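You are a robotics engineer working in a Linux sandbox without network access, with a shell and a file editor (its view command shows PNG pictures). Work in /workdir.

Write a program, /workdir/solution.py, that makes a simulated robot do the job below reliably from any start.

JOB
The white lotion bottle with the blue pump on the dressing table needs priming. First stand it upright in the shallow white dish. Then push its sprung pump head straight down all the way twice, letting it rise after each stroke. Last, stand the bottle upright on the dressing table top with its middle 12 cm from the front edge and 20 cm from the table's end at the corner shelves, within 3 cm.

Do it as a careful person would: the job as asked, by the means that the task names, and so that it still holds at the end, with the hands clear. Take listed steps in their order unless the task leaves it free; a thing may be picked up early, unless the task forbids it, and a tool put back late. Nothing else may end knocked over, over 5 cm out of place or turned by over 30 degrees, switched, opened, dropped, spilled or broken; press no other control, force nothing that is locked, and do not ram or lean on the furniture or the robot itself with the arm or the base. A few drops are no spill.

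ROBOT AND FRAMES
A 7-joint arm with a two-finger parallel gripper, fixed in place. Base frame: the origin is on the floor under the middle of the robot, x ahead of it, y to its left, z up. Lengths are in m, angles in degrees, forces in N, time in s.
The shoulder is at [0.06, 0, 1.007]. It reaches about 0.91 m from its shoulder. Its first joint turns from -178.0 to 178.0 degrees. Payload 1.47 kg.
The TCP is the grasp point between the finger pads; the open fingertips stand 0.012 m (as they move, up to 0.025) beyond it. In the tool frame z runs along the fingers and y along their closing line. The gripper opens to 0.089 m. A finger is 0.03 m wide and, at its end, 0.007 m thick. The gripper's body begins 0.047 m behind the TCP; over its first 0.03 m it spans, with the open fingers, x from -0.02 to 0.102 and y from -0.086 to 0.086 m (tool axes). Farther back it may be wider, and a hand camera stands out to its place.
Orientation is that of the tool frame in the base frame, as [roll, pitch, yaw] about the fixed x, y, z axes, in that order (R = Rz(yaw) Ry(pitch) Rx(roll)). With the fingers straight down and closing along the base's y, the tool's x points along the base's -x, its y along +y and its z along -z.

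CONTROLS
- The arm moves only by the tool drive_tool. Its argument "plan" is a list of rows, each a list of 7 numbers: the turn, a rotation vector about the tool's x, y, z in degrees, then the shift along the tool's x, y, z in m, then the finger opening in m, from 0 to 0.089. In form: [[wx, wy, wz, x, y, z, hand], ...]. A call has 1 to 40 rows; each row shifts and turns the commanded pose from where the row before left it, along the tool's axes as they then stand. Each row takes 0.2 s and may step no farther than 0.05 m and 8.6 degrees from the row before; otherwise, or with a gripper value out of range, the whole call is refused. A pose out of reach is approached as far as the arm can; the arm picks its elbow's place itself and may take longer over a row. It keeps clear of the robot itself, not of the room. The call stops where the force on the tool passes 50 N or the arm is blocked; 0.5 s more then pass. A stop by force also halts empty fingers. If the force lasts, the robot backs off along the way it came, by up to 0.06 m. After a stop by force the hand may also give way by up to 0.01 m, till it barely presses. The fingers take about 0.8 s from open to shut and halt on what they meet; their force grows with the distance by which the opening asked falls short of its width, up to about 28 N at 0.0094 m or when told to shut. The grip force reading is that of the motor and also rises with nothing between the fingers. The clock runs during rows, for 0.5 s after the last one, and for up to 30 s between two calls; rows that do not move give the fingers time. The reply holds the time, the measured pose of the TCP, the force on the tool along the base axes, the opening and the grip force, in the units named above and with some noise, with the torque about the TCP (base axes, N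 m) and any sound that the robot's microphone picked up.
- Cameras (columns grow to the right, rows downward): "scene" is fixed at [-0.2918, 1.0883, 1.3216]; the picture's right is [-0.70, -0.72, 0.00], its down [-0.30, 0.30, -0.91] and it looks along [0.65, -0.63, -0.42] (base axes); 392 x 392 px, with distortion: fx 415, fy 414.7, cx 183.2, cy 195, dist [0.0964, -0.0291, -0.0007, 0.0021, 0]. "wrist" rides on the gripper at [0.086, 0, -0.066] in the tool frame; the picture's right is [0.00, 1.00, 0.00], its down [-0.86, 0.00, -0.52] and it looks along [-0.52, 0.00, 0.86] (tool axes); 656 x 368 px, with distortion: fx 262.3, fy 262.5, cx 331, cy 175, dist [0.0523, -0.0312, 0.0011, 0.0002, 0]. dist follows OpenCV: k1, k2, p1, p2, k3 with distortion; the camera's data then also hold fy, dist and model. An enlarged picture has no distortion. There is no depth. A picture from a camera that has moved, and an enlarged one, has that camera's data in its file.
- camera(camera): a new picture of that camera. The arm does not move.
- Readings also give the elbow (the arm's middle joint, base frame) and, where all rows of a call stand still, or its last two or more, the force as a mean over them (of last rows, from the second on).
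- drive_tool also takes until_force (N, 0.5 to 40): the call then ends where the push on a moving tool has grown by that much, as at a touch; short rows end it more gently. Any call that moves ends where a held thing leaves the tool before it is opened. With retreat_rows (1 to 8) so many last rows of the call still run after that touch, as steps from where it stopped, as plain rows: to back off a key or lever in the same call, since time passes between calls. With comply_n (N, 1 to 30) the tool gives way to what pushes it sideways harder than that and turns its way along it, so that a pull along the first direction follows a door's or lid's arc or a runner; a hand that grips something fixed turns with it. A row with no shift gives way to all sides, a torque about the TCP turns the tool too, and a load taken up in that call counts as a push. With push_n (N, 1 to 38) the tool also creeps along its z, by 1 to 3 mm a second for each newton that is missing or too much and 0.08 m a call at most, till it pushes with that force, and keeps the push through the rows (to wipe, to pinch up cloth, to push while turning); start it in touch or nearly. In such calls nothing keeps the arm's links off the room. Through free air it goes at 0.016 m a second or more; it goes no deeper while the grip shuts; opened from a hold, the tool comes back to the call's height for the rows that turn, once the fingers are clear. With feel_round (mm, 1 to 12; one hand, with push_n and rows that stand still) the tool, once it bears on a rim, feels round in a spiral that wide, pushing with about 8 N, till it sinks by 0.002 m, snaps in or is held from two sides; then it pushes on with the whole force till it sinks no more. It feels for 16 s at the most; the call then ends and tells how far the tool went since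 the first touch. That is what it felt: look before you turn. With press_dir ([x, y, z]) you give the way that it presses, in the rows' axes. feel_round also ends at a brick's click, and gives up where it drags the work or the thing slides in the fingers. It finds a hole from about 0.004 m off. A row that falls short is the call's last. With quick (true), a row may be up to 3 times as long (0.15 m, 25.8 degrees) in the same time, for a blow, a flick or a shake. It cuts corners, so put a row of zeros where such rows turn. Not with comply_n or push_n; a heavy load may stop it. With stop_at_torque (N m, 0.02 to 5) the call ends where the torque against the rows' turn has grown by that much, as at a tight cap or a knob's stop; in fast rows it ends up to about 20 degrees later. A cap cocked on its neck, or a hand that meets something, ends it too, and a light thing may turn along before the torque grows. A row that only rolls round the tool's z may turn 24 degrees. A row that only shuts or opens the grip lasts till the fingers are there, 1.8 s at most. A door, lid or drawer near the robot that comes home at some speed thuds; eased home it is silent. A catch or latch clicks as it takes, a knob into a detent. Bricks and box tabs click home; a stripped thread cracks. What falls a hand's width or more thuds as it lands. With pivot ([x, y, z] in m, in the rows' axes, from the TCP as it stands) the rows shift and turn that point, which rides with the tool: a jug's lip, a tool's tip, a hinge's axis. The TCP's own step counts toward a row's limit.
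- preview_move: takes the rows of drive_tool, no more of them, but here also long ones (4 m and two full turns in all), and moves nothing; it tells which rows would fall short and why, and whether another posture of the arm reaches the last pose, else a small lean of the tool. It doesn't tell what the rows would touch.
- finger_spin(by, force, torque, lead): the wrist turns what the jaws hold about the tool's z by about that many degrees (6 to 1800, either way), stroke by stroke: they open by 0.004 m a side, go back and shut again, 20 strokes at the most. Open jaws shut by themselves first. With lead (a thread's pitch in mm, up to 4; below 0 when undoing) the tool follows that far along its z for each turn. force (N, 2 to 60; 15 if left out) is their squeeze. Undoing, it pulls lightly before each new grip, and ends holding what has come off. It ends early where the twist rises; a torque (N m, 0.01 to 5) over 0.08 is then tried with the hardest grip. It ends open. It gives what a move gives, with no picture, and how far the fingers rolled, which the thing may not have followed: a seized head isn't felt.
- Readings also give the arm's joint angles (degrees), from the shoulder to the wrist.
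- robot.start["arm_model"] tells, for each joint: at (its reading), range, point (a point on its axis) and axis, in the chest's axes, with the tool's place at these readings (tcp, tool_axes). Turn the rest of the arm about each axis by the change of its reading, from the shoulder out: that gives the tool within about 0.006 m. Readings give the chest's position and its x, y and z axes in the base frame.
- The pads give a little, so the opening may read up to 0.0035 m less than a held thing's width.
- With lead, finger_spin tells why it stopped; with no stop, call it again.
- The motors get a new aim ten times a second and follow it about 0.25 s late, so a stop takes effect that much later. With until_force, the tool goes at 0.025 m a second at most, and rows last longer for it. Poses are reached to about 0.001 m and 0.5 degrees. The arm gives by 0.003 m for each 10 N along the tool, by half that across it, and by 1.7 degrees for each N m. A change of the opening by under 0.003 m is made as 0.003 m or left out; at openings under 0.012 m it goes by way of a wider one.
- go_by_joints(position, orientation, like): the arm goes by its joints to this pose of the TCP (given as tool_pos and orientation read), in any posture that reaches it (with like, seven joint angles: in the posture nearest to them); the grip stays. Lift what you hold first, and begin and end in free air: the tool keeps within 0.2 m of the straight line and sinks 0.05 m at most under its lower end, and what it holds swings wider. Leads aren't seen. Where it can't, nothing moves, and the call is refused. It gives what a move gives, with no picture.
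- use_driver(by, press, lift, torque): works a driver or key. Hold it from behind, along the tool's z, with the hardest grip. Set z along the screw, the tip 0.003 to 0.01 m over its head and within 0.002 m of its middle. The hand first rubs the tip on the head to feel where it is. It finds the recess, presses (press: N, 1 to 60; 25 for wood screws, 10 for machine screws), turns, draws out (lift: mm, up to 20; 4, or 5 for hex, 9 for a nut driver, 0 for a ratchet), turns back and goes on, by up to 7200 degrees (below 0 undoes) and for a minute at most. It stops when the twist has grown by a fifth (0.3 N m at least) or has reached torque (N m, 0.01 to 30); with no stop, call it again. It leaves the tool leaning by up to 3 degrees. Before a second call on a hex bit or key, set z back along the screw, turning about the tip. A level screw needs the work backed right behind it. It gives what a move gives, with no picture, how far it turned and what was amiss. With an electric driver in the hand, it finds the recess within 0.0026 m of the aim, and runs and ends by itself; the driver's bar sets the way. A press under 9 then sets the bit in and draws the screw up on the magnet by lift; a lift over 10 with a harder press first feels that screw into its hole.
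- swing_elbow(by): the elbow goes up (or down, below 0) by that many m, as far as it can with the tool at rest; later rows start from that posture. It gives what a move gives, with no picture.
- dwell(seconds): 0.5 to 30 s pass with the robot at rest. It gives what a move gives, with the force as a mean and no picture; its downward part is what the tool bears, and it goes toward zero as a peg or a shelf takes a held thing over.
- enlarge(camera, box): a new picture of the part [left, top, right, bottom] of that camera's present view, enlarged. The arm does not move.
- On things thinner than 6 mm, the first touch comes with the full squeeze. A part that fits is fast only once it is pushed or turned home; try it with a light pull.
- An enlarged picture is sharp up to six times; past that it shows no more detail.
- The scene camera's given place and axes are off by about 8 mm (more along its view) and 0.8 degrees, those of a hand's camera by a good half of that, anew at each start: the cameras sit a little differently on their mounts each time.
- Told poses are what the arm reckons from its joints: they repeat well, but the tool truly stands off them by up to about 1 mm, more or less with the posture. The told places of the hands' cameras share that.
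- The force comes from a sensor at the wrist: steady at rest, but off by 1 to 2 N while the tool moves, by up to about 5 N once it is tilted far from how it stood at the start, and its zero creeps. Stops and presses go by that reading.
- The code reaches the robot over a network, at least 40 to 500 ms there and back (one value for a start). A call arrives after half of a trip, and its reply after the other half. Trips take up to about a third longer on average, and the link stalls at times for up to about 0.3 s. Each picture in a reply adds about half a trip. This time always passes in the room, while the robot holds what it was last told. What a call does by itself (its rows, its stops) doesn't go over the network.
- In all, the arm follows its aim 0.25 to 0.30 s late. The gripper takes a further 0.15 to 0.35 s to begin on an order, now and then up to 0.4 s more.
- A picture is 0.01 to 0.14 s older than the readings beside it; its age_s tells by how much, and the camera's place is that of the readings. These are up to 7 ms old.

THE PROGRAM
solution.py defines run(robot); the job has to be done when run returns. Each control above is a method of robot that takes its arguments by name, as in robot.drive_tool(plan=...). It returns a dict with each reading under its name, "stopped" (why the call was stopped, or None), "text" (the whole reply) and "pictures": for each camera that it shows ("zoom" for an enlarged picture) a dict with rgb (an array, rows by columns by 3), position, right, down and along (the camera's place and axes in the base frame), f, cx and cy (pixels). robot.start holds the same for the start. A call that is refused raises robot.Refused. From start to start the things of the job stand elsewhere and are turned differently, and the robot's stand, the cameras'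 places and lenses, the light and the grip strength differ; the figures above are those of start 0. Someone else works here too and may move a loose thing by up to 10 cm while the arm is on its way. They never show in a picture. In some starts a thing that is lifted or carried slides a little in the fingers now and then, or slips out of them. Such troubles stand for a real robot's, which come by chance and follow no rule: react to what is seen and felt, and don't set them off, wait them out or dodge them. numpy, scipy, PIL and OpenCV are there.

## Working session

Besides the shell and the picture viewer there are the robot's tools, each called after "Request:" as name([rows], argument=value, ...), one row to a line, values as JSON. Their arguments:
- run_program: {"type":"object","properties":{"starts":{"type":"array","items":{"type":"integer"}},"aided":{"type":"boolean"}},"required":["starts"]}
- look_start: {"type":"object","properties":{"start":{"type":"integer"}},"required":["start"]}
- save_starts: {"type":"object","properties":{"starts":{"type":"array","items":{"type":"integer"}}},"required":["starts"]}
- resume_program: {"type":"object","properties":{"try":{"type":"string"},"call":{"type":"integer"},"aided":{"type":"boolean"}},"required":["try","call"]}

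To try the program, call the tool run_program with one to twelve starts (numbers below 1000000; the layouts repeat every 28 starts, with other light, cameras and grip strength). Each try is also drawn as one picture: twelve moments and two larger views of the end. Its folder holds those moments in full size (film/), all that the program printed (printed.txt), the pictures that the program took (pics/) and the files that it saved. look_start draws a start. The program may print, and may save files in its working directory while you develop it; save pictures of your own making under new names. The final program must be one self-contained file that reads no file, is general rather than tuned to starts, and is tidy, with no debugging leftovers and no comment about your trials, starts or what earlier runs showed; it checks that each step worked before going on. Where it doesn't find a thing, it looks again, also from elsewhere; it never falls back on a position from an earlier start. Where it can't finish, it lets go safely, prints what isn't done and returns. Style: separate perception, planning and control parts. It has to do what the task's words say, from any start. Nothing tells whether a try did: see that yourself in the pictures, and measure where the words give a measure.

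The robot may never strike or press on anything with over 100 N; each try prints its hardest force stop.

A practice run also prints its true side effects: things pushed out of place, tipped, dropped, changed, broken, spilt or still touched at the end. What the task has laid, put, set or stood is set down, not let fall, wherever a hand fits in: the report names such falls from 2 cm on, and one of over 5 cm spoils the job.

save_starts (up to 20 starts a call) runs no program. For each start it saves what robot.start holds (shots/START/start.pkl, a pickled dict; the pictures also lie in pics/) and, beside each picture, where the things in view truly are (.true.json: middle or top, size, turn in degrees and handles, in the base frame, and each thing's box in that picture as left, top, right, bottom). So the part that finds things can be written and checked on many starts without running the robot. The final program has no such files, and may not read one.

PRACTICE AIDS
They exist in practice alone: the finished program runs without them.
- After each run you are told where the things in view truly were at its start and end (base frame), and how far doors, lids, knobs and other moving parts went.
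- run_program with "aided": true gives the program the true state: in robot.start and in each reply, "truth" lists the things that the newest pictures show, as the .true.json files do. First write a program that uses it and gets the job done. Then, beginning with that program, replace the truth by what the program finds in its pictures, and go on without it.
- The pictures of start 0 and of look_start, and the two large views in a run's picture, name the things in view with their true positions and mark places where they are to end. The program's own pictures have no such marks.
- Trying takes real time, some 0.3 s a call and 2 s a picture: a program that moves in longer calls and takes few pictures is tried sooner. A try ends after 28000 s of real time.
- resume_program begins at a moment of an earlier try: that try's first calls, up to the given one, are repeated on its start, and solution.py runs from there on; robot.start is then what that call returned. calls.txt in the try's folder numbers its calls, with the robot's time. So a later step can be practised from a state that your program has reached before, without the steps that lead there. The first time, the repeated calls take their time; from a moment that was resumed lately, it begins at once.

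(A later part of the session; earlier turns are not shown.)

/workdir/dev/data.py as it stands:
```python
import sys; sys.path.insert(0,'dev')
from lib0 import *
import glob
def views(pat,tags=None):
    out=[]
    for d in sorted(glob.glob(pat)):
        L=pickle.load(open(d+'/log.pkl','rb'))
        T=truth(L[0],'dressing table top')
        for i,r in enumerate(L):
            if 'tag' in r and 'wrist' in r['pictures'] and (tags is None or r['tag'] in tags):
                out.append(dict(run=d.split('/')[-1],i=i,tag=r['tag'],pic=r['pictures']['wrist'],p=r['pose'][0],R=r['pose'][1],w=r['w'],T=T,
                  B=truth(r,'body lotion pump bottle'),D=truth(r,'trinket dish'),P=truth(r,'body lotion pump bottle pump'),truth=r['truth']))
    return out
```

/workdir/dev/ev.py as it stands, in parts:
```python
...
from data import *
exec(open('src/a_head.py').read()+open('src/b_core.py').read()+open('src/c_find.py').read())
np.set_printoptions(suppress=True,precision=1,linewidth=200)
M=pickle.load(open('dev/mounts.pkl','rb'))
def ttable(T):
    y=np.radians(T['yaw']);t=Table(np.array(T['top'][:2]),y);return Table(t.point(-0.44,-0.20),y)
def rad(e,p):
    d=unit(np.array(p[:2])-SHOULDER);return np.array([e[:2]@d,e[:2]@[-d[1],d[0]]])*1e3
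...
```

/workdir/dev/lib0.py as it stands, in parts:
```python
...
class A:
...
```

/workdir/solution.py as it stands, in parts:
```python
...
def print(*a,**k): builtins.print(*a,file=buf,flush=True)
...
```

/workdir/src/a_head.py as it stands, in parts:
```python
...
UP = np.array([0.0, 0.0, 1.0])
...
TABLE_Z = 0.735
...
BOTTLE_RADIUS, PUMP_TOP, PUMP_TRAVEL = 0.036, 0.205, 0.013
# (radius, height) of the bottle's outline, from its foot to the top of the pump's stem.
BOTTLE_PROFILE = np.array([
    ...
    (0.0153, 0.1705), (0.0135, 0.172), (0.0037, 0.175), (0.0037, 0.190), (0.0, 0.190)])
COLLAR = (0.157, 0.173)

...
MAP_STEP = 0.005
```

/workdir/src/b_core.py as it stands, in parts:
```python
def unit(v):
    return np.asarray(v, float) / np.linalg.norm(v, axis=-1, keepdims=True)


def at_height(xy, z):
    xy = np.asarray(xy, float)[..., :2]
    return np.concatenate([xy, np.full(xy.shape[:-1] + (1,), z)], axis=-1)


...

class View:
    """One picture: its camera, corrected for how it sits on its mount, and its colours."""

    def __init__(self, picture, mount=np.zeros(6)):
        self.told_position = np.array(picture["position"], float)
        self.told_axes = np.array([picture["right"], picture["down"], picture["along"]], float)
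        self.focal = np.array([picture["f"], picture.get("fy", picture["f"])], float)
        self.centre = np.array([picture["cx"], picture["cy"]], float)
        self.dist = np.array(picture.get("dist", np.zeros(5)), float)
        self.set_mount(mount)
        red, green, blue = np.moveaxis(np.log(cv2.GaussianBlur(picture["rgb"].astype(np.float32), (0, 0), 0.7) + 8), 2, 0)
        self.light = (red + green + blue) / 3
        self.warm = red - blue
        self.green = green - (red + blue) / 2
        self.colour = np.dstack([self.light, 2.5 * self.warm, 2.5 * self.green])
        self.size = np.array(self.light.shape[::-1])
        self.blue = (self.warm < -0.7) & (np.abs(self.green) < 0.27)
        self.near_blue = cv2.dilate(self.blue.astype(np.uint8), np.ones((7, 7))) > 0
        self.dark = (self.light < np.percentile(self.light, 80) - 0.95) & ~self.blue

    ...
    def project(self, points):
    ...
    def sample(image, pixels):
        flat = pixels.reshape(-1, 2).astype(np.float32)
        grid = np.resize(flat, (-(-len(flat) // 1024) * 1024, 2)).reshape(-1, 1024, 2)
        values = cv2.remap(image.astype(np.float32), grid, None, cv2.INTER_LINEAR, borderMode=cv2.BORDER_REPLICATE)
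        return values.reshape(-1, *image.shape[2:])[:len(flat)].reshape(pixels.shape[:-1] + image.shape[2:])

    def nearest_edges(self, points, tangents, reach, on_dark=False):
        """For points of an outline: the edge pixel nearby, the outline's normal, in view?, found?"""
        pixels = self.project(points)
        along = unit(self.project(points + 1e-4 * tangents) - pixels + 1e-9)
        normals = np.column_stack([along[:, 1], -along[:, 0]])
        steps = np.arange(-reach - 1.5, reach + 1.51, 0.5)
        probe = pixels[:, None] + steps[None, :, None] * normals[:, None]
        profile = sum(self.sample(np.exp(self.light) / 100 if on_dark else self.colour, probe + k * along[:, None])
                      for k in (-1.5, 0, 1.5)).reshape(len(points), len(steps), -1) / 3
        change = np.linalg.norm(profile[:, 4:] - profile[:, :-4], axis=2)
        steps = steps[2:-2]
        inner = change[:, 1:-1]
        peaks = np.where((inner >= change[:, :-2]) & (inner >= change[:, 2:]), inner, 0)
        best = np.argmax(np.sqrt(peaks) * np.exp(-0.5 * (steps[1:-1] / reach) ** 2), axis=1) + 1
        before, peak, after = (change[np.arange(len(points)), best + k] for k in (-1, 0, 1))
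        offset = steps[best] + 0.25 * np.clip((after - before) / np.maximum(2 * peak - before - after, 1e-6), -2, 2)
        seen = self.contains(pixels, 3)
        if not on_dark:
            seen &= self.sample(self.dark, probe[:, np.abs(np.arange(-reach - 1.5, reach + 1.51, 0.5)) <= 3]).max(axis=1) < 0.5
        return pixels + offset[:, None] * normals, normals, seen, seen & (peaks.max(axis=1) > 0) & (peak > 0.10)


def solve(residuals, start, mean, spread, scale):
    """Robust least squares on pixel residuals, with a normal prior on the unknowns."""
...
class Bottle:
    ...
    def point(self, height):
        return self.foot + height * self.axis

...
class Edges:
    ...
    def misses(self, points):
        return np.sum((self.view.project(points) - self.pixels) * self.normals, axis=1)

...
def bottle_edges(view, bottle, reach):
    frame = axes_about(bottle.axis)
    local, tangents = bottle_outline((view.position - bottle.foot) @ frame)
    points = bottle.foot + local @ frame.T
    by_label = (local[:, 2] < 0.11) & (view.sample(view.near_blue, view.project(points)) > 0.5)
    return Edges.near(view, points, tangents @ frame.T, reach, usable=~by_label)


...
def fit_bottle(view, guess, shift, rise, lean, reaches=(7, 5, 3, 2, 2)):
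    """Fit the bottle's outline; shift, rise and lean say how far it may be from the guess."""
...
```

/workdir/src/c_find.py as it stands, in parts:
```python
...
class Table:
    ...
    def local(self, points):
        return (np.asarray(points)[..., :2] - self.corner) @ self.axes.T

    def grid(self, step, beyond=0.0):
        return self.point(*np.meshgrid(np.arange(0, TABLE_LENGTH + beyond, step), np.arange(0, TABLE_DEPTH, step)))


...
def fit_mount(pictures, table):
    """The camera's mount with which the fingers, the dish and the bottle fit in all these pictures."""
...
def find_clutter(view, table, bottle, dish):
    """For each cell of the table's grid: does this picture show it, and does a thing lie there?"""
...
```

View /workdir/dev/m.png

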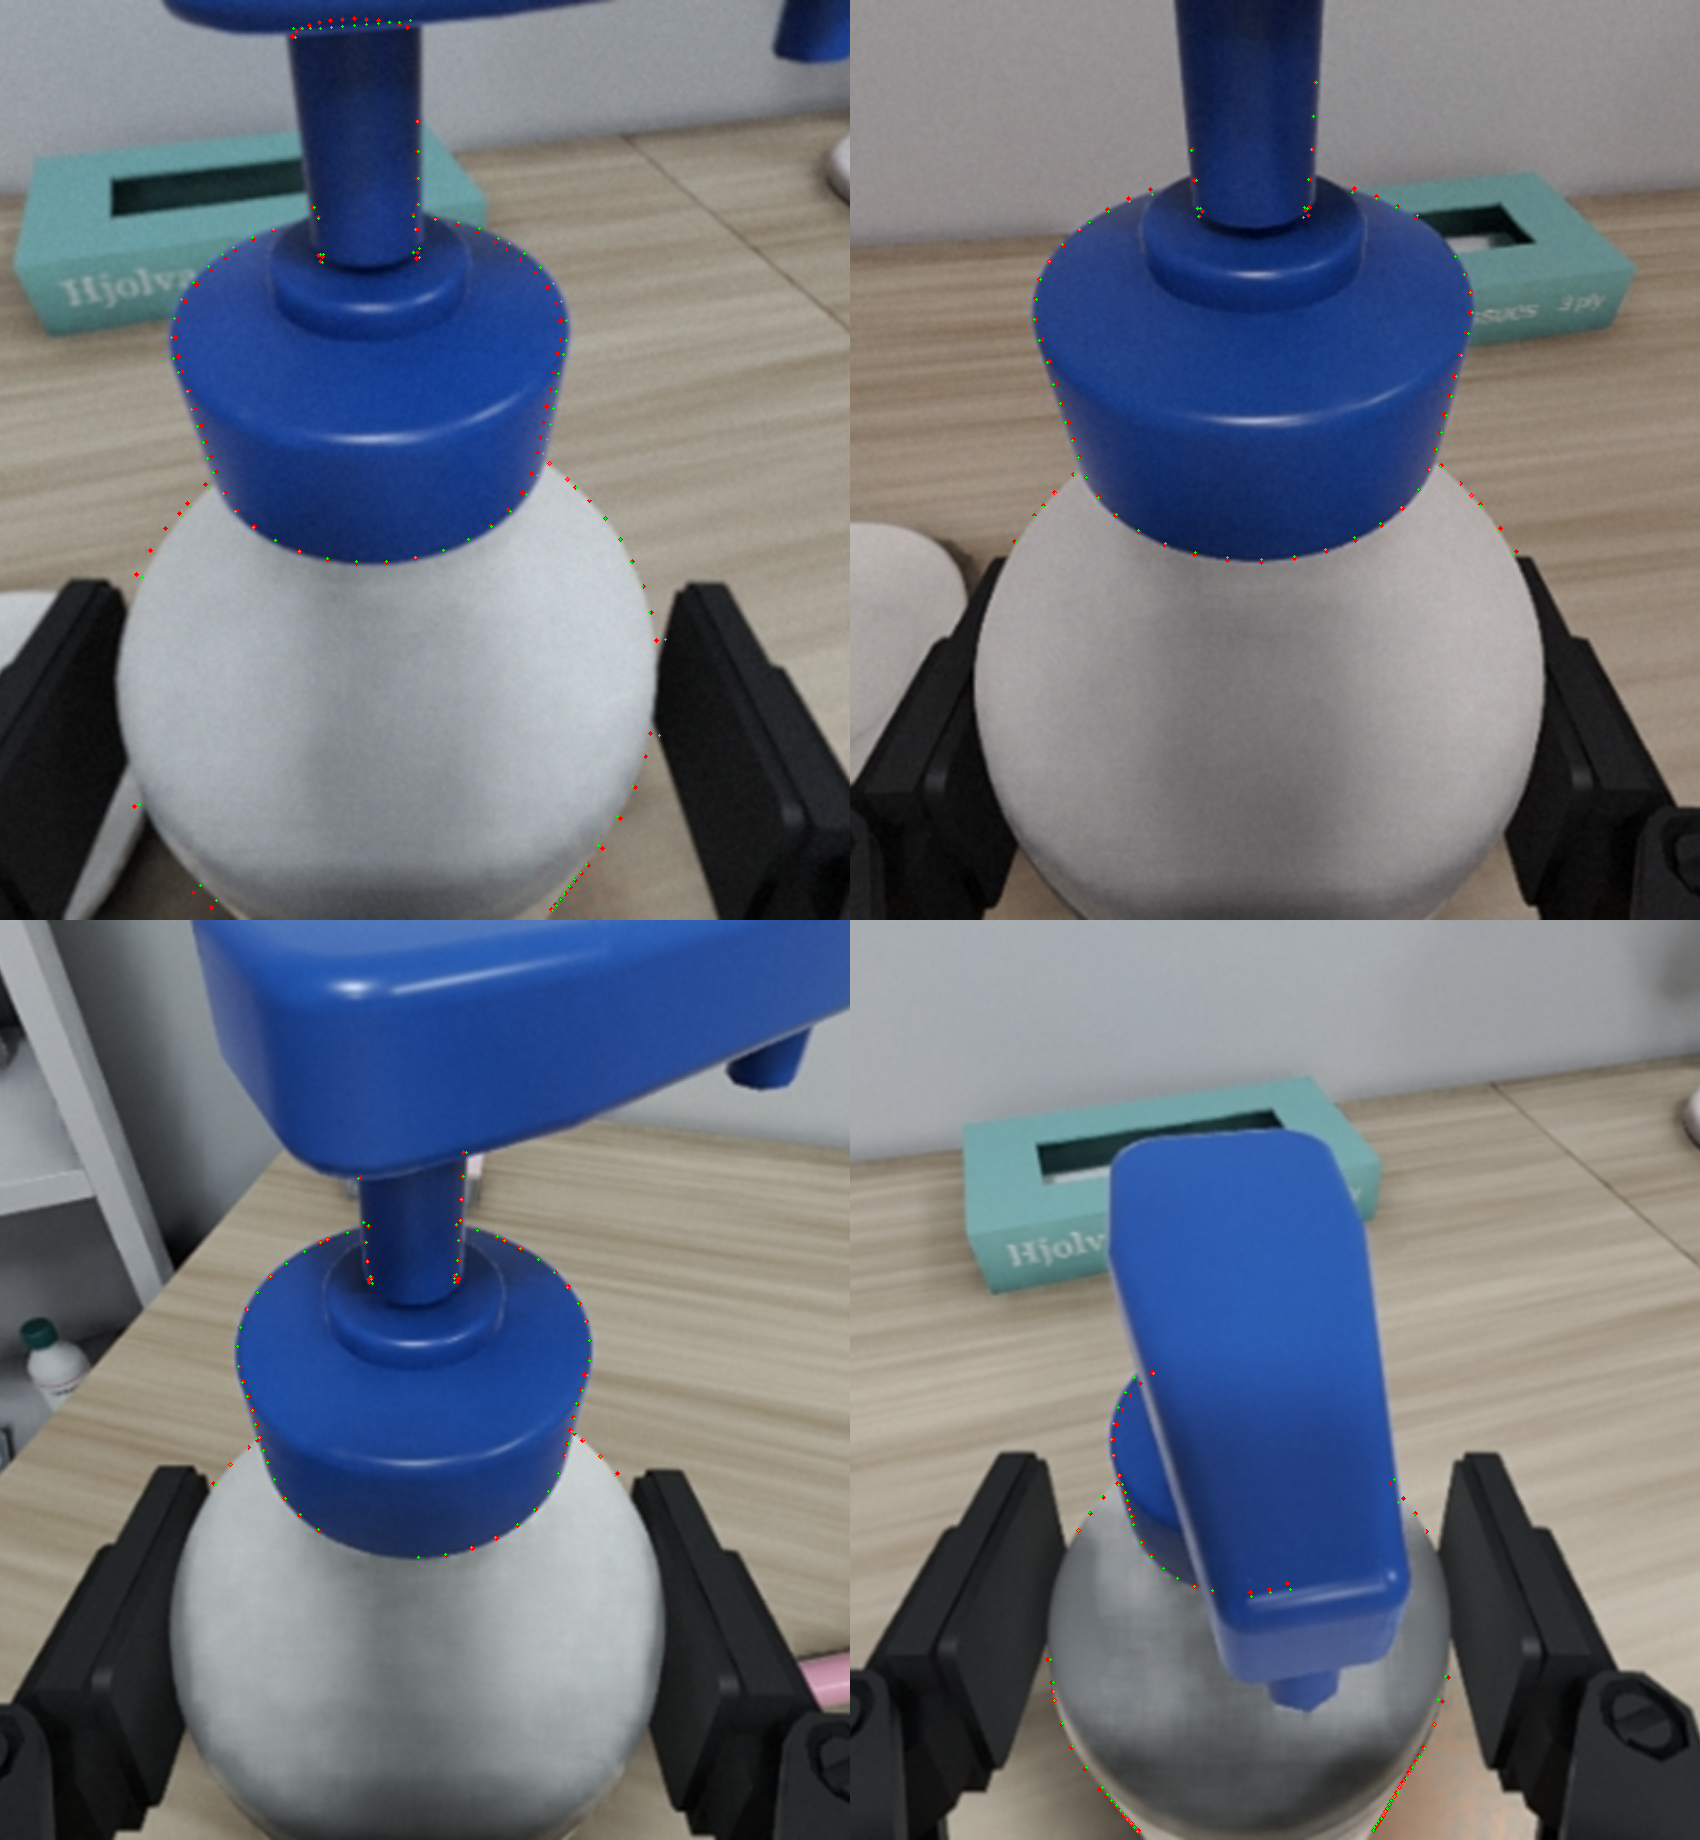

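```bash
cd /workdir && python3 - <<'E'
s=open('src/b_core.py').read()
a=s.index("        red, green, blue = np.moveaxis");b=s.index("        self.size =")
s=s[:a]+'''        rgb = cv2.GaussianBlur(picture["rgb"].astype(np.float32), (0, 0), 0.7)
        self.light, self.warm, self.green = colour_channels(np.log(rgb + 8))
        self.colour = np.dstack(colour_channels(rgb / np.percentile(rgb, 60))) * np.float32([1, 2.5, 2.5])
'''+s[b:]
s=s.replace('''class View:
''','''def colour_channels(rgb):
    red, green, blue = np.moveaxis(rgb, 2, 0)
    return (red + green + blue) / 3, red - blue, green - (red + blue) / 2


class View:
''')
s=s.replace('''        if not on_dark:
            seen &= self.sample(self.dark, probe[:, np.abs(np.arange(-reach - 1.5, reach + 1.51, 0.5)) <= 3]).max(axis=1) < 0.5
''','''        if not on_dark:
            seen &= sum(self.sample(self.dark, pixels + k * normals) for k in (-2, 2)) < 1.5
''')
s=s.replace("self.sample(np.exp(self.light) / 100 if on_dark else self.colour,","self.sample(self.colour[..., 0] if on_dark else self.colour,")
open('src/b_core.py','w').write(s)
s=open('src/a_head.py').read()
a=s.index("# (radius, height)");b=s.index("COLLAR =")
s=s[:a]+'''# (radius, height) of the bottle's outline, from its foot to the top of its collar.
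BOTTLE_PROFILE = np.array([
    (0.0, 0.0), (0.031, 0.0), (0.0345, 0.002), (0.036, 0.007), (0.036, 0.116), (0.035, 0.123),
    (0.030, 0.130), (0.021, 0.138), (0.0145, 0.146), (0.013, 0.150), (0.013, 0.157), (0.016, 0.157),
    (0.016, 0.171), (0.0, 0.177)])
'''+s[b:]
open('src/a_head.py','w').write(s)
E
cat > dev/prof.py <<'E'
import sys; sys.path.insert(0,'dev')
import ev
from ev import *
np.set_printoptions(precision=4)
V=[]
for run in sorted(M):
    W=views('runs/'+run);tag={}
    for v in W: tag.setdefault(v['tag'],v)
    m=fit_mount([tag[k]['pic'] for k in('first','survey','goal','dish','bottle')],ttable(W[0]['T']))
    for v in W:
        if v['tag'] in('bottle','near','around','held','lifted','near_after') and v['B'] and v['B']['tilt']==0 and not(run[-1] in '27' and v['i']>18):
            V.append((View(v['pic'],m),Bottle(np.array(v['B']['centre'])-[0,0,0.0885],UP),v['tag']));V[-1][0].light=V[-1][0].warm=V[-1][0].green=None
PR=ev.BOTTLE_PROFILE;n=len(PR);P0=PR.copy()
fits=[b for _,b,_ in V]
for it,reach in enumerate((9,7,5,4,3,3)):
    H=np.eye(2*n)/0.001**2;g=-(PR-P0).ravel()/0.001**2;sup=[];per=[]
    for k,(w,b0,t) in enumerate(V):
        b=fits[k]=fit_bottle(w,b0,0.001,0.0007,0.25,reaches=(9,5,reach));sup.append(b.support)
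        e=bottle_edges(w,b,reach);L=e.points-b.foot;z=L@b.axis;rv=L-z[:,None]*b.axis;r=np.linalg.norm(rv,axis=1);rv=unit(rv)
        res=e.misses(e.points);J=lambda d:(e.misses(e.points+1e-5*d)-res)/1e-5
        Jr,Jz=J(rv),J(b.axis);A=np.zeros((len(r),2*n))
        for i in range(len(r)):
            d=np.diff(PR,axis=0);sh=np.clip((([r[i],z[i]]-PR[:-1])*d).sum(1)/(d*d).sum(1),0,1);j=np.linalg.norm(PR[:-1]+sh[:,None]*d-[r[i],z[i]],axis=1).argmin()
            A[i,2*j:2*j+4]=[Jr[i]*(1-sh[j]),Jz[i]*(1-sh[j]),Jr[i]*sh[j],Jz[i]*sh[j]]
        I=np.eye(3);Bm=np.column_stack([J(I[0])*1e-3,J(I[1])*1e-3,J(I[2])*7e-4,J(np.cross(I[0],L-[0,0,.12]))*.004,J(np.cross(I[1],L-[0,0,.12]))*.004])
        x0=np.r_[(b.point(0.12)-b0.point(0.12))/[1e-3,1e-3,7e-4],-b.axis[1]/.004,b.axis[0]/.004]
        wt=0.3/(1+(res/(reach/4))**2)
        S=np.linalg.inv(Bm.T@(Bm*wt[:,None])+np.eye(5));C=A.T@(Bm*wt[:,None])
        H+=A.T@(A*wt[:,None])-C@S@C.T;g+=-A.T@(wt*res)+C@S@(Bm.T@(wt*res)+x0)
    H[[0,1,3,2*n-2],[0,1,3,2*n-2]]+=1e12
    PR+=np.linalg.solve(H,g).reshape(n,2)
    PR[:,1]=np.maximum.accumulate(PR[:,1])
    print(it,np.mean(sup).round(3),np.percentile(sup,10).round(2))
print([tuple(p) for p in PR.round(4).tolist()])
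for t in('bottle','near','held','lifted'): print(t,np.mean([np.r_[rad(f.point(.0885)-b.point(.0885),b.foot),(f.foot-b.foot)[2]*1e3,f.lean,f.support] for f,(w,b,tt) in zip(fits,V) if tt==t],0))
E
time python3 dev/prof.py
```

```text
0 0.852 0.68
1 0.885 0.76
2 0.897 0.8
3 0.897 0.8
4 0.899 0.79
5 0.897 0.79
[(0.0, -0.0), (0.0302, 0.0), (0.0312, 0.0035), (0.036, 0.0133), (0.0356, 0.1177), (0.0345, 0.1241), (0.0315, 0.1286), (0.0214, 0.1386), (0.015, 0.1453), (0.0135, 0.1492), (0.0131, 0.1567), (0.0162, 0.1582), (0.0161, 0.1717), (-0.0, 0.177)]
bottle [0.6636 0.0452 0.3749 0.3863 0.9072]
near [ 0.1356 -0.0383  0.1078  0.5135  0.8408]
held [ 0.4824 -0.1273 -0.2834  0.1427  0.9388]
lifted [ 0.1883  0.0011 -0.2348  0.1419  0.919 ]
real	0m23.334s
user	0m22.353s
sys	0m1.235s
```

```bash
cd /workdir && python3 - <<'E'
s=open('src/a_head.py').read()
a=s.index("BOTTLE_PROFILE = np");b=s.index("COLLAR =")
s=s[:a]+'''BOTTLE_PROFILE = np.array([
    (0.0, 0.0), (0.030, 0.0), (0.034, 0.004), (0.036, 0.012), (0.036, 0.117), (0.0345, 0.124),
    (0.0315, 0.1286), (0.0214, 0.1386), (0.015, 0.1453), (0.0133, 0.149), (0.0133, 0.158),
    (0.0161, 0.158), (0.0161, 0.1717), (0.0, 0.177)])
'''+s[b:]
open('src/a_head.py','w').write(s)
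E
python3 dev/prof.py | tail -6; cat > dev/ov2.py <<'E'
import sys; sys.path.insert(0,'dev')
from ev import *
ims=[]
for run,t in (('009_start3','near'),('009_start2','near'),('009_start8','near_after'),('009_start7','near'),('009_start8','indish'),('009_start2','indish')):
    V=views('runs/'+run);tag={}
    for v in V: tag.setdefault(v['tag'],v)
    v=tag[t];w=View(v['pic'],M[run])
    b=Bottle(np.array(v['B']['centre'])-[0,0,0.0885],UP)
    S=3 if t!='indish' else 5
    im=cv2.resize(v['pic']['rgb'],None,fx=S,fy=S,interpolation=cv2.INTER_CUBIC)
    f=fit_bottle(w,b,0.002,0.002,0.3,reaches=(9,6,4,3));print(f.foot*1e3-b.foot*1e3,f.lean,f.support)
    e=bottle_edges(w,f,3)
    for q in w.project(e.points): cv2.circle(im,tuple(((q+0.5)*S).astype(int)),2,(255,0,0),-1)
    for q in e.pixels: cv2.circle(im,tuple(((q+0.5)*S).astype(int)),1,(0,255,0),-1)
    o=0 if S==3 else 650
    ims.append(im[o:o+850,330*S-280:330*S+280])
cv2.imwrite('dev/m.png',np.vstack([np.hstack(ims[:3]),np.hstack(ims[3:])])[...,::-1])
E
python3 dev/ov2.py
```

```text
5 0.902 0.84
[(0.0, -0.0), (0.0293, 0.0), (0.0312, 0.0053), (0.0362, 0.0155), (0.0357, 0.1179), (0.0345, 0.124), (0.032, 0.1282), (0.0214, 0.1387), (0.0154, 0.1449), (0.0139, 0.148), (0.0129, 0.158), (0.0162, 0.1583), (0.0161, 0.1718), (-0.0, 0.177)]
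bottle [ 0.5082 -0.012   0.3984  0.366   0.9161]
near [ 0.1324 -0.0485  0.1004  0.4424  0.8553]
held [ 0.4307 -0.1209 -0.3314  0.1479  0.9379]
lifted [ 0.153   0.0052 -0.2916  0.1435  0.9158]
[-1.2 -0.3 -0.4] 0.4692968624502021 0.9940119760479041
[-0.6 -0.6 -0.3] 0.30368008963316473 0.9490445859872612
[ 0.8  1.4 -0.4] 0.5699778920113902 0.803921568627451
[ 0.2  0.  -0.4] 0.0742898301336709 0.8
[ 1.3  2.  -0.7] 0.5984761289042388 0.808641975308642
[-0.9 -0.6  0.7] 0.28238601499191585 0.79375
```

View /workdir/dev/m.png

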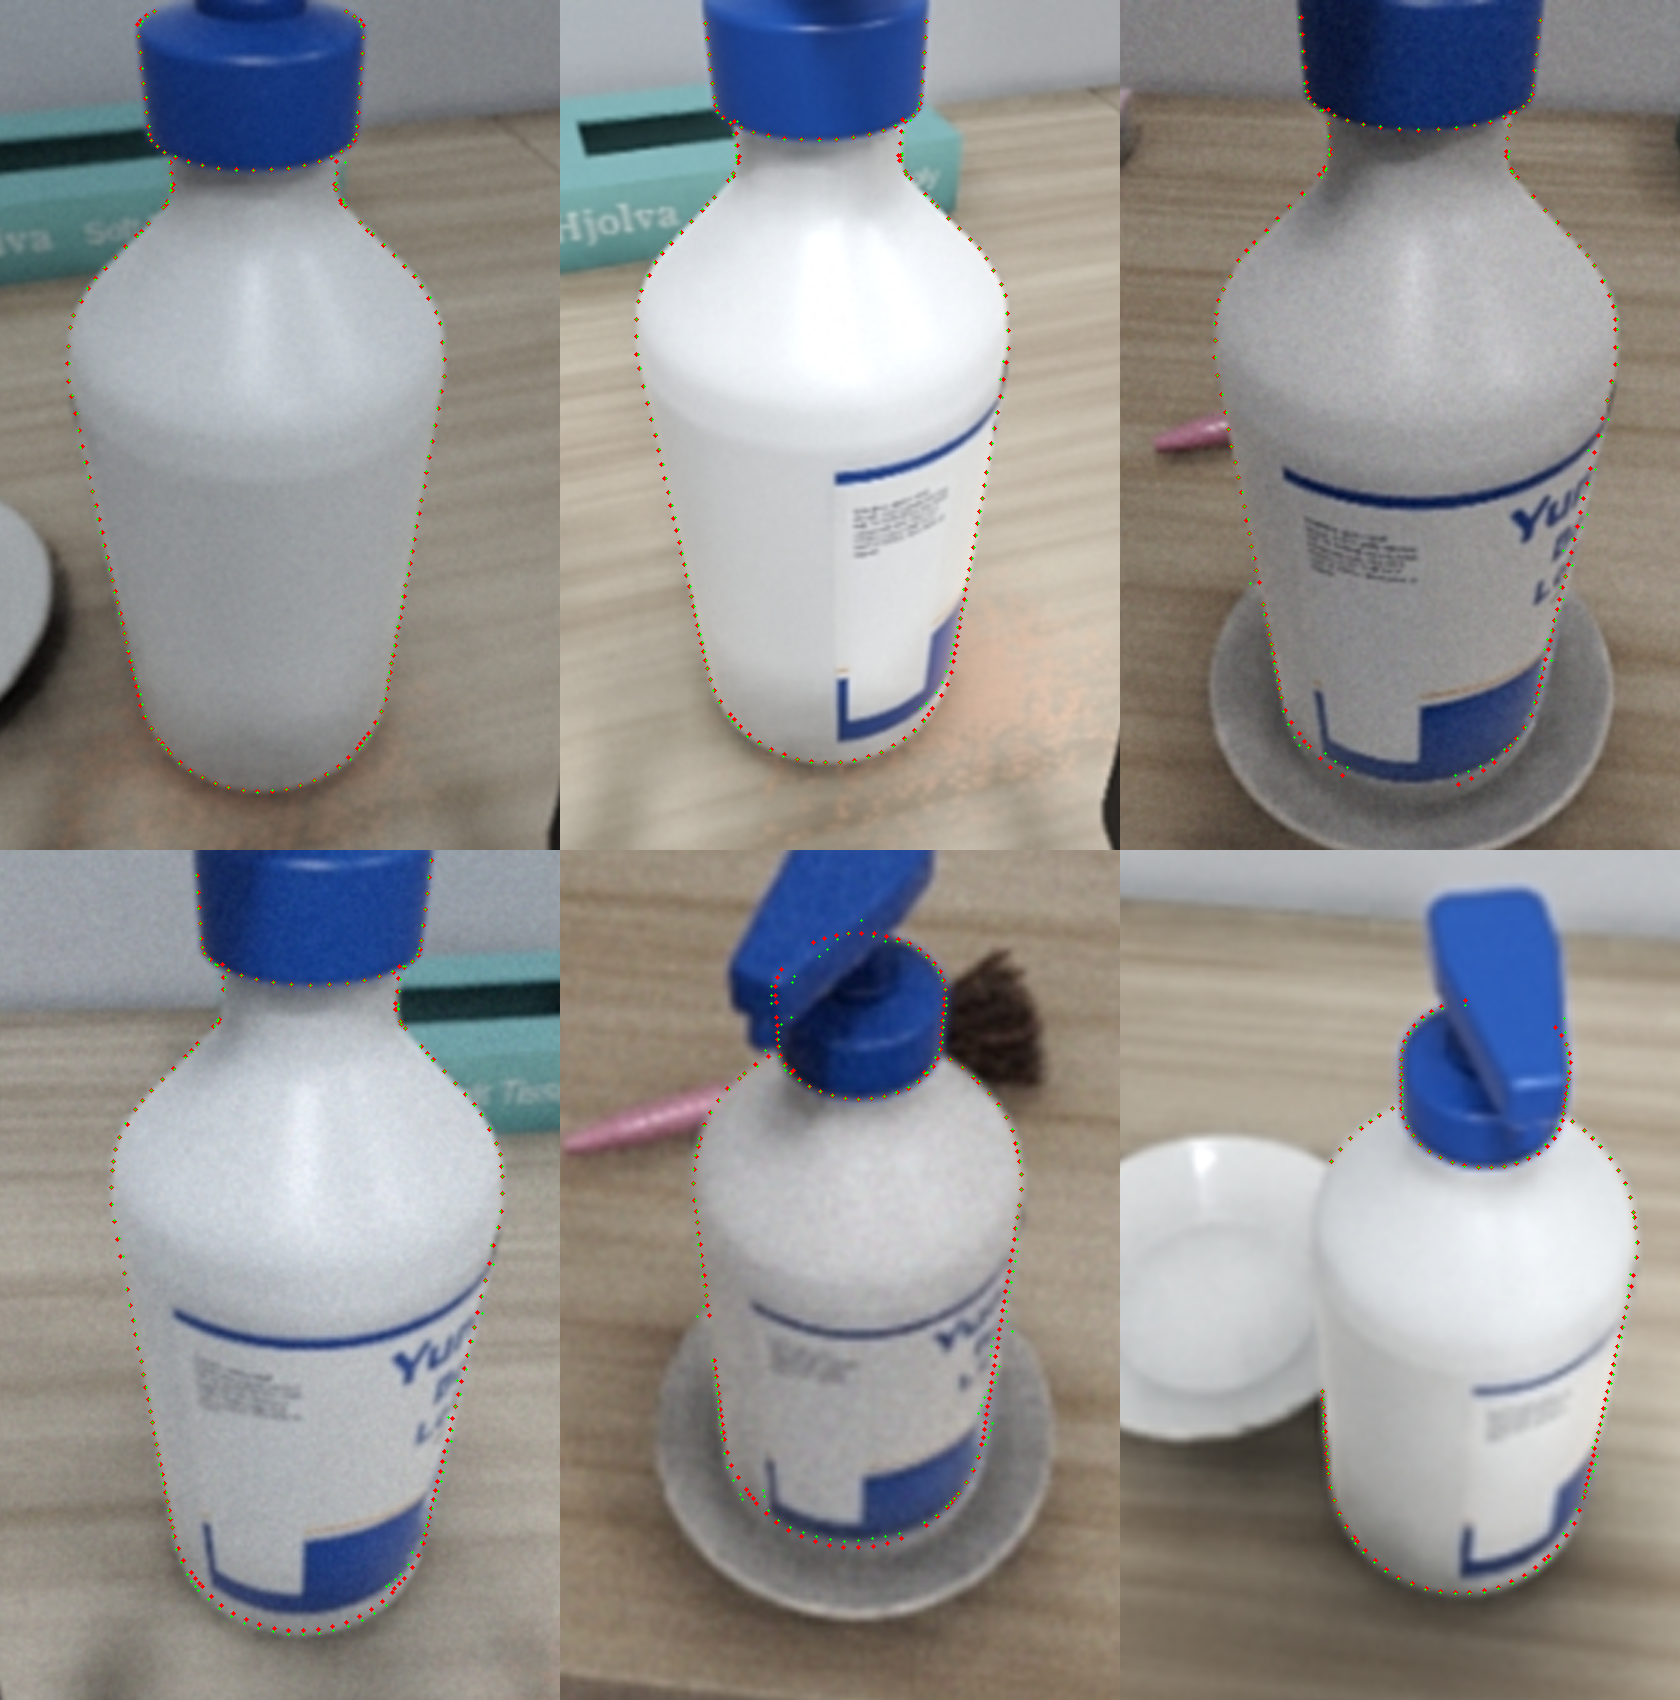

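```bash
cd /workdir && python3 - <<'E'
s=open('src/b_core.py').read()
s=s.replace("cv2.dilate(self.blue.astype(np.uint8), np.ones((7, 7)))","cv2.dilate(((self.warm < -0.35) & (np.abs(self.green) < 0.2)).astype(np.uint8), np.ones((7, 7)))")
open('src/b_core.py','w').write(s)
E
python3 dev/ev.py | grep -v "^  D" | cut -c1-620; cat > dev/cl.py <<'E'
import sys; sys.path.insert(0,'dev')
from ev import *
ims=[]
for run in sorted(M):
    V=views('runs/'+run);tag={}
    for v in V: tag.setdefault(v['tag'],v)
    T=ttable(V[0]['T']);occ=np.zeros(T.grid(MAP_STEP).shape[:2],np.uint8)+128
    for t in('first','survey','goal','dish','bottle'):
        w=View(tag[t]['pic'],M[run]);b=Bottle(at_height(tag['near']['B']['centre'],TABLE_Z),UP);d=np.array(tag['dish']['D']['centre'][:2])
        sh,tk=find_clutter(w,T,b,d);occ[sh]=255*~tk[sh]
    im=cv2.cvtColor(cv2.resize(occ,None,fx=3,fy=3,interpolation=0),cv2.COLOR_GRAY2BGR)
    for p,r in((b.foot,.036),(d,.055),(T.point(.2,.12),.036)): cv2.circle(im,tuple((T.local(p)/MAP_STEP*3).astype(int)),int(r/MAP_STEP*3),(0,0,255))
    ims.append(cv2.copyMakeBorder(im[::-1],2,2,2,2,0))
ims+= [ims[0]*0]*2
cv2.imwrite('dev/m.png',np.vstack([np.hstack(ims[i:i+3]) for i in range(0,12,3)]))
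E
python3 dev/cl.py
```

```text
009_start1 mount err deg [0.05, 0.12, 0.01] [-0.1 -0.8  0.6] t 1.08
  table [ 1.1 -2.6] -0.28 t 0.26
  B first [ 0.9 -0.4]-0.8 0.95 | survey [-0.3  0.2]-0.0 0.93 | dish none | bottle [-0.  -0.4]-0.5 0.98 | indish [-0.1 -0.9]0.3 0.91 | bottle [ 0.2 -0.8]-0.4 0.90 | end [-0.3 -0.8]0.1 0.98
  H n [ 0.4 -0.1]-0.0 l0.3/0 0.99 | h [ 0.9 -0.5]-0.9 l0.4/0 0.91 | l [ 1.  -0.2]-0.1 l0.4/0 0.84 | h [1.3 0. ]-0.5 l0.5/0 0.86 | o [ 0.4 -0.4]-0.8 l0.2/0 0.92 | o [ 0.4 -0.4]-0.8 l0.2/0 0.92 | d [ 0.9 -0.2]-1.0 l0.4/0 0.92 | r [ 0.2 -0.2]-0.1 l0.4/0 0.89 | n [ 0.8 -0.3]-0.3 l0.1/0 0.85 | h [1.3 0.2]-0.9 l0.3/0 0.94 | l [0.3 0.4]-0.8 l0.3/0 0.94 | o [1.  0.4]-0.7 l0.6/0 0.89 | d [ 1.2 -0.2]-0.7 l0.5/0 0.94 | r [ 1.2 -0.1]0.2 l0.4/0 0.92
009_start10 mount err deg [0.05, -0.02, 0.03] [ 0.5 -0.7 -0.2] t 1.07
  table [-0.8 -2.3] -0.19 t 0.26
  B first [ 0.6 -0.6]-0.6 0.93 | survey [ 0.2 -0. ]0.3 0.91 | dish [1.1 0.1]0.1 0.89 | bottle [-0.5 -0.3]-0.3 0.98 | indish [-0.1 -0.3]-0.1 0.90 | bottle [ 0.1 -0.3]0.0 0.88 | end [-0.7 -0.4]0.4 0.96
  H n [-0.2 -0.7]0.5 l0.3/0 0.97 | h [0.8 0. ]-0.7 l0.5/0 0.95 | l [ 0.3 -0.6]-0.3 l0.4/0 0.95 | h [ 0.3 -0.4]-0.4 l0.4/0 0.95 | o [ 0.9 -0.3]0.0 l0.6/0 0.95 | o [ 1.  -0.4]0.0 l0.6/0 0.95 | d [ 0.5 -0.7]-0.4 l0.7/0 0.95 | r [ 0.9 -0.7]0.3 l0.5/0 0.94 | n [-0.1 -0.3]0.5 l0.2/0 0.82 | h [ 1.1 -0.4]0.6 l0.5/0 0.95 | l [ 0.4 -0.7]0.1 l0.4/0 0.95 | o [ 0.6 -0.9]0.4 l0.4/0 0.94 | d [ 0.7 -0.9]-0.3 l0.4/0 0.95 | r [ 1.1 -0.7]0.4 l0.6/0 0.95
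009_start2 mount err deg [0.03, -0.04, 0.0] [ 0.9 -0.6 -0.6] t 1.05
  table [ 0.4 -2.5] -0.19 t 0.27
  B first [ 1.4 -1. ]-1.1 0.94 | survey [-1.1 -0. ]1.6 0.92 | dish [ 7.6 -8. ]4.6 0.60 | bottle [-0.3 -1.1]-0.3 0.94 | indish [-1.3 -0.5]1.3 0.80 | bottle [-1.3 -0.6]1.0 0.79 | end [-1.2 -0.7]0.3 0.95
  H n [-0.4 -0.9]0.6 l0.3/0 0.94 | h [ 0.4 -0.4]-0.2 l0.5/0 0.93 | l [ 0.5 -1.4]0.0 l0.5/0 0.66 T0.4 | h [-0.2 -0.8]0.7 l0.3/0 0.62 T0.4 | o [ 0.1 -1. ]-0.1 l1.3/1 0.66 T0.3 | o [ 0.2 -1. ]-0.3 l1.4/1 0.64 T0.4 | o [ 0.7 -0.9]1.3 l1.9/2 0.58 T0.4 | d [ 0.7 -1.3]1.5 l1.3/2 0.58 T0.4 | r none | n [-0.5 -0.8]0.4 l0.4/0 0.81 | h [ 0.5 -0.7]-0.6 l0.2/0 0.82 | l [ 0.4 -0.4]-0.0 l0.2/0 0.84 | o [ 0.6 -1.1]0.1 l2.8/3 0.69 T0.3 | d [ 0.4 -0.6]0.0 l1.9/2 0.77 T0.4 | r [1.3 0.5]-0.3 l0.5/0 0.81
009_start3 mount err deg [0.15, -0.05, -0.0] [-0.   1.  -0.6] t 1.03
  table [-0.3 -3.1] -0.2 t 0.30
  B first [-2.2  0.1]1.2 0.95 | survey [-1.2  1.2]-0.6 0.94 | dish [-1.3  1.4]-0.5 0.97 | bottle [-1.8  0.8]-0.6 0.98 | indish [-1.8  0.1]-0.7 0.88 | bottle [-1.   0.1]-0.7 0.90 | end [-2.2  0.7]-0.6 0.98
  H n [-1.3  0.4]-0.4 l0.3/0 0.99 | h [ 0.1 -0. ]-1.6 l0.4/0 0.94 | l [-0.  -0.1]-0.6 l0.4/0 0.91 | h [ 0.3 -0.7]-0.8 l0.3/0 0.95 | o [ 0.3 -0.3]-1.1 l0.3/0 0.94 | o [ 0.3 -0.3]-1.0 l0.3/0 0.93 | d [-0.4 -0. ]-1.6 l0.3/0 0.95 | r [-0.7 -0.1]-0.6 l0.3/0 0.95 | n [-1.1 -0.1]-0.5 l0.2/0 0.87 | h [-0.1 -0.3]-0.6 l0.3/0 0.94 | l [-0.2 -0.1]-1.5 l0.2/0 0.94 | o [-0.1 -0. ]-0.6 l0.6/0 0.95 | d [-0.1  0.3]-1.3 l0.5/0 0.96 | r [-0.5  0.5]-0.4 l0.4/0 0.96
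009_start4 mount err deg [0.15, -0.01, -0.05] [ 0.4 -0.3 -0.3] t 1.14
  table [-0.6 -2.7] -0.2 t 0.27
  B first [0.7 0.1]-0.2 0.92 | survey [2.8 0.1]-1.5 0.90 | dish [-0.3  0.7]0.8 0.88 | bottle [0.  0.3]0.2 0.96 | indish [ 0.7 -1.1]-0.6 0.89 | bottle [-0.6 -0.8]-0.0 0.90 | end [-0.3 -0.3]0.5 0.95
  H n [-0.1  0.4]0.4 l0.2/0 0.97 | h [0.8 0.5]-0.5 l0.2/0 0.93 | l [0.3 0.1]-0.1 l0.1/0 0.85 | h [ 0.9 -0.4]-0.1 l0.1/0 0.89 | o [ 0.8 -0.2]0.0 l0.3/0 0.90 | o [ 0.8 -0.2]0.0 l0.3/0 0.90 | d [ 0.7 -0.7]-0.4 l0.2/0 0.92 | r [ 0.7 -0.7]0.5 l0.2/0 0.90 | n [-0.6 -0.6]0.3 l0.2/0 0.87 | h [ 0.9 -0.5]0.8 l0.2/0 0.93 | l [0.6 0.4]0.3 l0.2/0 0.91 | o [ 0.2 -0.5]-0.1 l3.8/4 0.91 | d [ 0.1 -0.3]0.2 l3.8/4 0.92 | r none
009_start5 mount err deg [0.15, 0.02, -0.02] [-0.8 -1.3  0. ] t 1.03
  table [-0.9 -0.8] -0.2 t 0.27
  B first [1.8 0.9]-0.5 0.94 | survey [0.5 2. ]1.0 0.94 | dish none | bottle [0.4 1.3]0.9 0.97 | indish [0.4 0.8]0.7 0.96 | bottle [0.3 0.6]0.7 0.94 | end [0.6 0.7]1.0 0.96
  H n [0.7 0.8]0.8 l0.3/0 0.96 | h [1.5 0.7]0.1 l0.3/0 0.91 | l [1.6 0.5]0.4 l0.1/0 0.81 | h [1.1 0.5]0.1 l0.0/0 0.84 | o [1.1 0.6]1.0 l0.3/0 0.92 | o [1.1 0.6]1.0 l0.3/0 0.93 | d [1.6 0.6]0.2 l0.3/0 0.93 | r [0.9 0.4]1.2 l0.3/0 0.94 | n [0.2 0.7]1.0 l0.2/0 0.84 | h [1.1 0.4]1.1 l0.3/0 0.89 | l [1.4 1. ]0.2 l0.2/0 0.89 | o [1.2 0.7]1.1 l0.4/0 0.86 | d [1.9 0.1]0.5 l0.4/0 0.81 | r [1.8 0.1]1.4 l0.5/0 0.82
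009_start6 mount err deg [0.16, 0.07, -0.0] [ 0.7  0.2 -0.5] t 1.06
  table [-0.7 -2.3] -0.22 t 0.27
  B first [ 0.8 -1. ]0.1 0.83 | survey [ 1.7 -1.2]-1.3 0.84 | dish [ 0.2 -0.7]-0.0 0.88 | bottle [-0.8 -0.9]0.6 0.93 | indish [-0.3 -0.9]-0.4 0.91 | bottle [-0.4 -1.4]0.5 0.92 | end [-0.7 -1.8]0.1 0.90
  H n [-0.8 -0.6]0.4 l0.1/0 0.87 | h [ 0.7 -0.8]-0.9 l0.4/0 0.93 | l [-0.4 -0.9]-0.5 l0.1/0 0.94 | h [ 0.1 -1.4]-0.4 l0.2/0 0.94 | o [ 0.3 -0.6]-0.1 l0.4/0 0.92 | o [ 0.3 -0.6]-0.2 l0.4/0 0.93 | d [ 0.2 -0.7]-1.1 l0.3/0 0.92 | r [ 0.3 -0.7]-0.1 l0.4/0 0.91 | n [-1.  -1.1]0.2 l0.1/0 0.83 | h [ 0.7 -0.7]0.2 l0.3/0 0.92 | l [ 0.5 -0.6]-0.9 l0.3/0 0.90 | o [-0.3 -0.4]0.0 l0.1/0 0.94 | d [ 0.9 -1.3]-1.0 l0.4/0 0.92 | r [ 0.2 -1.7]-0.1 l0.5/0 0.92
009_start7 mount err deg [0.16, -0.03, -0.05] [-0.2  0.5 -0.8] t 1.13
  table [-0.2 -2.6] -0.07 t 0.29
  B first [1.8 0.2]-1.0 0.90 | survey [ 2.7 -0.7]-2.1 0.92 | dish [-0.3  0.5]-0.2 0.87 | bottle [-0.5 -0.3]0.1 0.86 | indish [-1.7  0.1]0.8 0.78 | bottle [-1.8  0.6]0.8 0.79 | end none
  H n [-1.1 -0. ]0.3 l0.2/0 0.94 | h [ 0.3 -0.1]-0.8 l0.4/0 0.95 | l none | h none | o none | o none | o none | d none | r none | n [-1.4  0.5]0.2 l0.3/0 0.88 | h [-0.   0.1]-0.8 l0.6/0 0.87 | l [0.2 0.2]0.1 l0.4/0 0.89 | o [0.3 0.1]0.1 l0.7/0 0.88 | d [-0.3  0.2]0.2 l0.7/0 0.86 | r none
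009_start8 mount err deg [0.04, -0.04, -0.06] [-0.3 -0.5 -0.1] t 1.16
  table [-2.3 -1.9] -0.29 t 0.28
  B first [1.4 0.8]-1.4 0.92 | survey [1.6 0.4]-1.1 0.94 | dish [0.5 0.2]-0.3 0.96 | bottle [-0.8  0.5]0.4 0.83 | indish [-0.3  0.3]0.6 0.77 | bottle [-0.1  1. ]0.1 0.82 | end [-0.3  0.5]1.2 0.87
  H n [-0.1  0.4]0.3 l0.3/0 0.95 | h [0.7 0.3]-0.4 l0.4/0 0.95 | l [0.8 0.2]-0.2 l0.3/0 0.94 | h [0.3 0.5]0.1 l0.4/0 0.94 | o [0.7 0.3]0.2 l0.2/0 0.93 | o [0.7 0.3]0.2 l0.2/0 0.94 | d [ 0.6 -0.2]-0.3 l0.2/0 0.92 | r [ 0.5 -0.1]0.6 l0.4/0 0.92 | n [-0.4  0.6]-0.2 l0.0/0 0.88 | h [ 0.6 -0.3]-0.5 l0.4/0 0.92 | l [0.2 0.1]0.3 l0.3/0 0.92 | o [0.3 0. ]0.1 l0.2/0 0.92 | d [0.8 0.1]-0.4 l0.2/0 0.92 | r [1.1 0.5]0.5 l0.4/0 0.92
009_start9 mount err deg [0.15, -0.03, 0.09] [-0.4 -0.  -0.6] t 1.03
  table [-0.8 -2.8] -0.18 t 0.28
  B first [-2.2  2. ]2.1 0.91 | survey [-0.6  1. ]0.0 0.93 | dish [-0.7  1.7]0.2 0.93 | bottle [-1.   0.9]-0.3 0.98 | indish [-1.3  1.2]0.4 0.90 | bottle [-0.6  1.1]0.2 0.92 | end [-0.8  1. ]0.1 0.98
  H n [-0.7  0.3]0.6 l0.3/0 0.99 | h [ 0.8 -0.3]-0.3 l0.6/0 0.94 | l [0.5 0.3]0.2 l0.7/0 0.95 | h [ 0.3 -0.1]0.5 l0.4/0 0.91 | o [-0.   0.5]0.1 l0.5/0 0.94 | o [-0.   0.5]0.2 l0.5/0 0.94 | d [0.4 0.1]-0.4 l0.5/0 0.94 | r [0.3 0.1]0.6 l0.6/0 0.95 | n [-0.4  0.6]0.2 l0.3/0 0.89 | h [0.9 0.1]0.6 l0.5/0 0.94 | l [0.1 0.4]-0.2 l0.4/0 0.94 | o [0.3 0.8]0.5 l1.5/1 0.96 | d [0.  0.9]0.1 l1.4/1 0.93 | r [0.5 0.2]0.9 l0.6/0 0.96
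```

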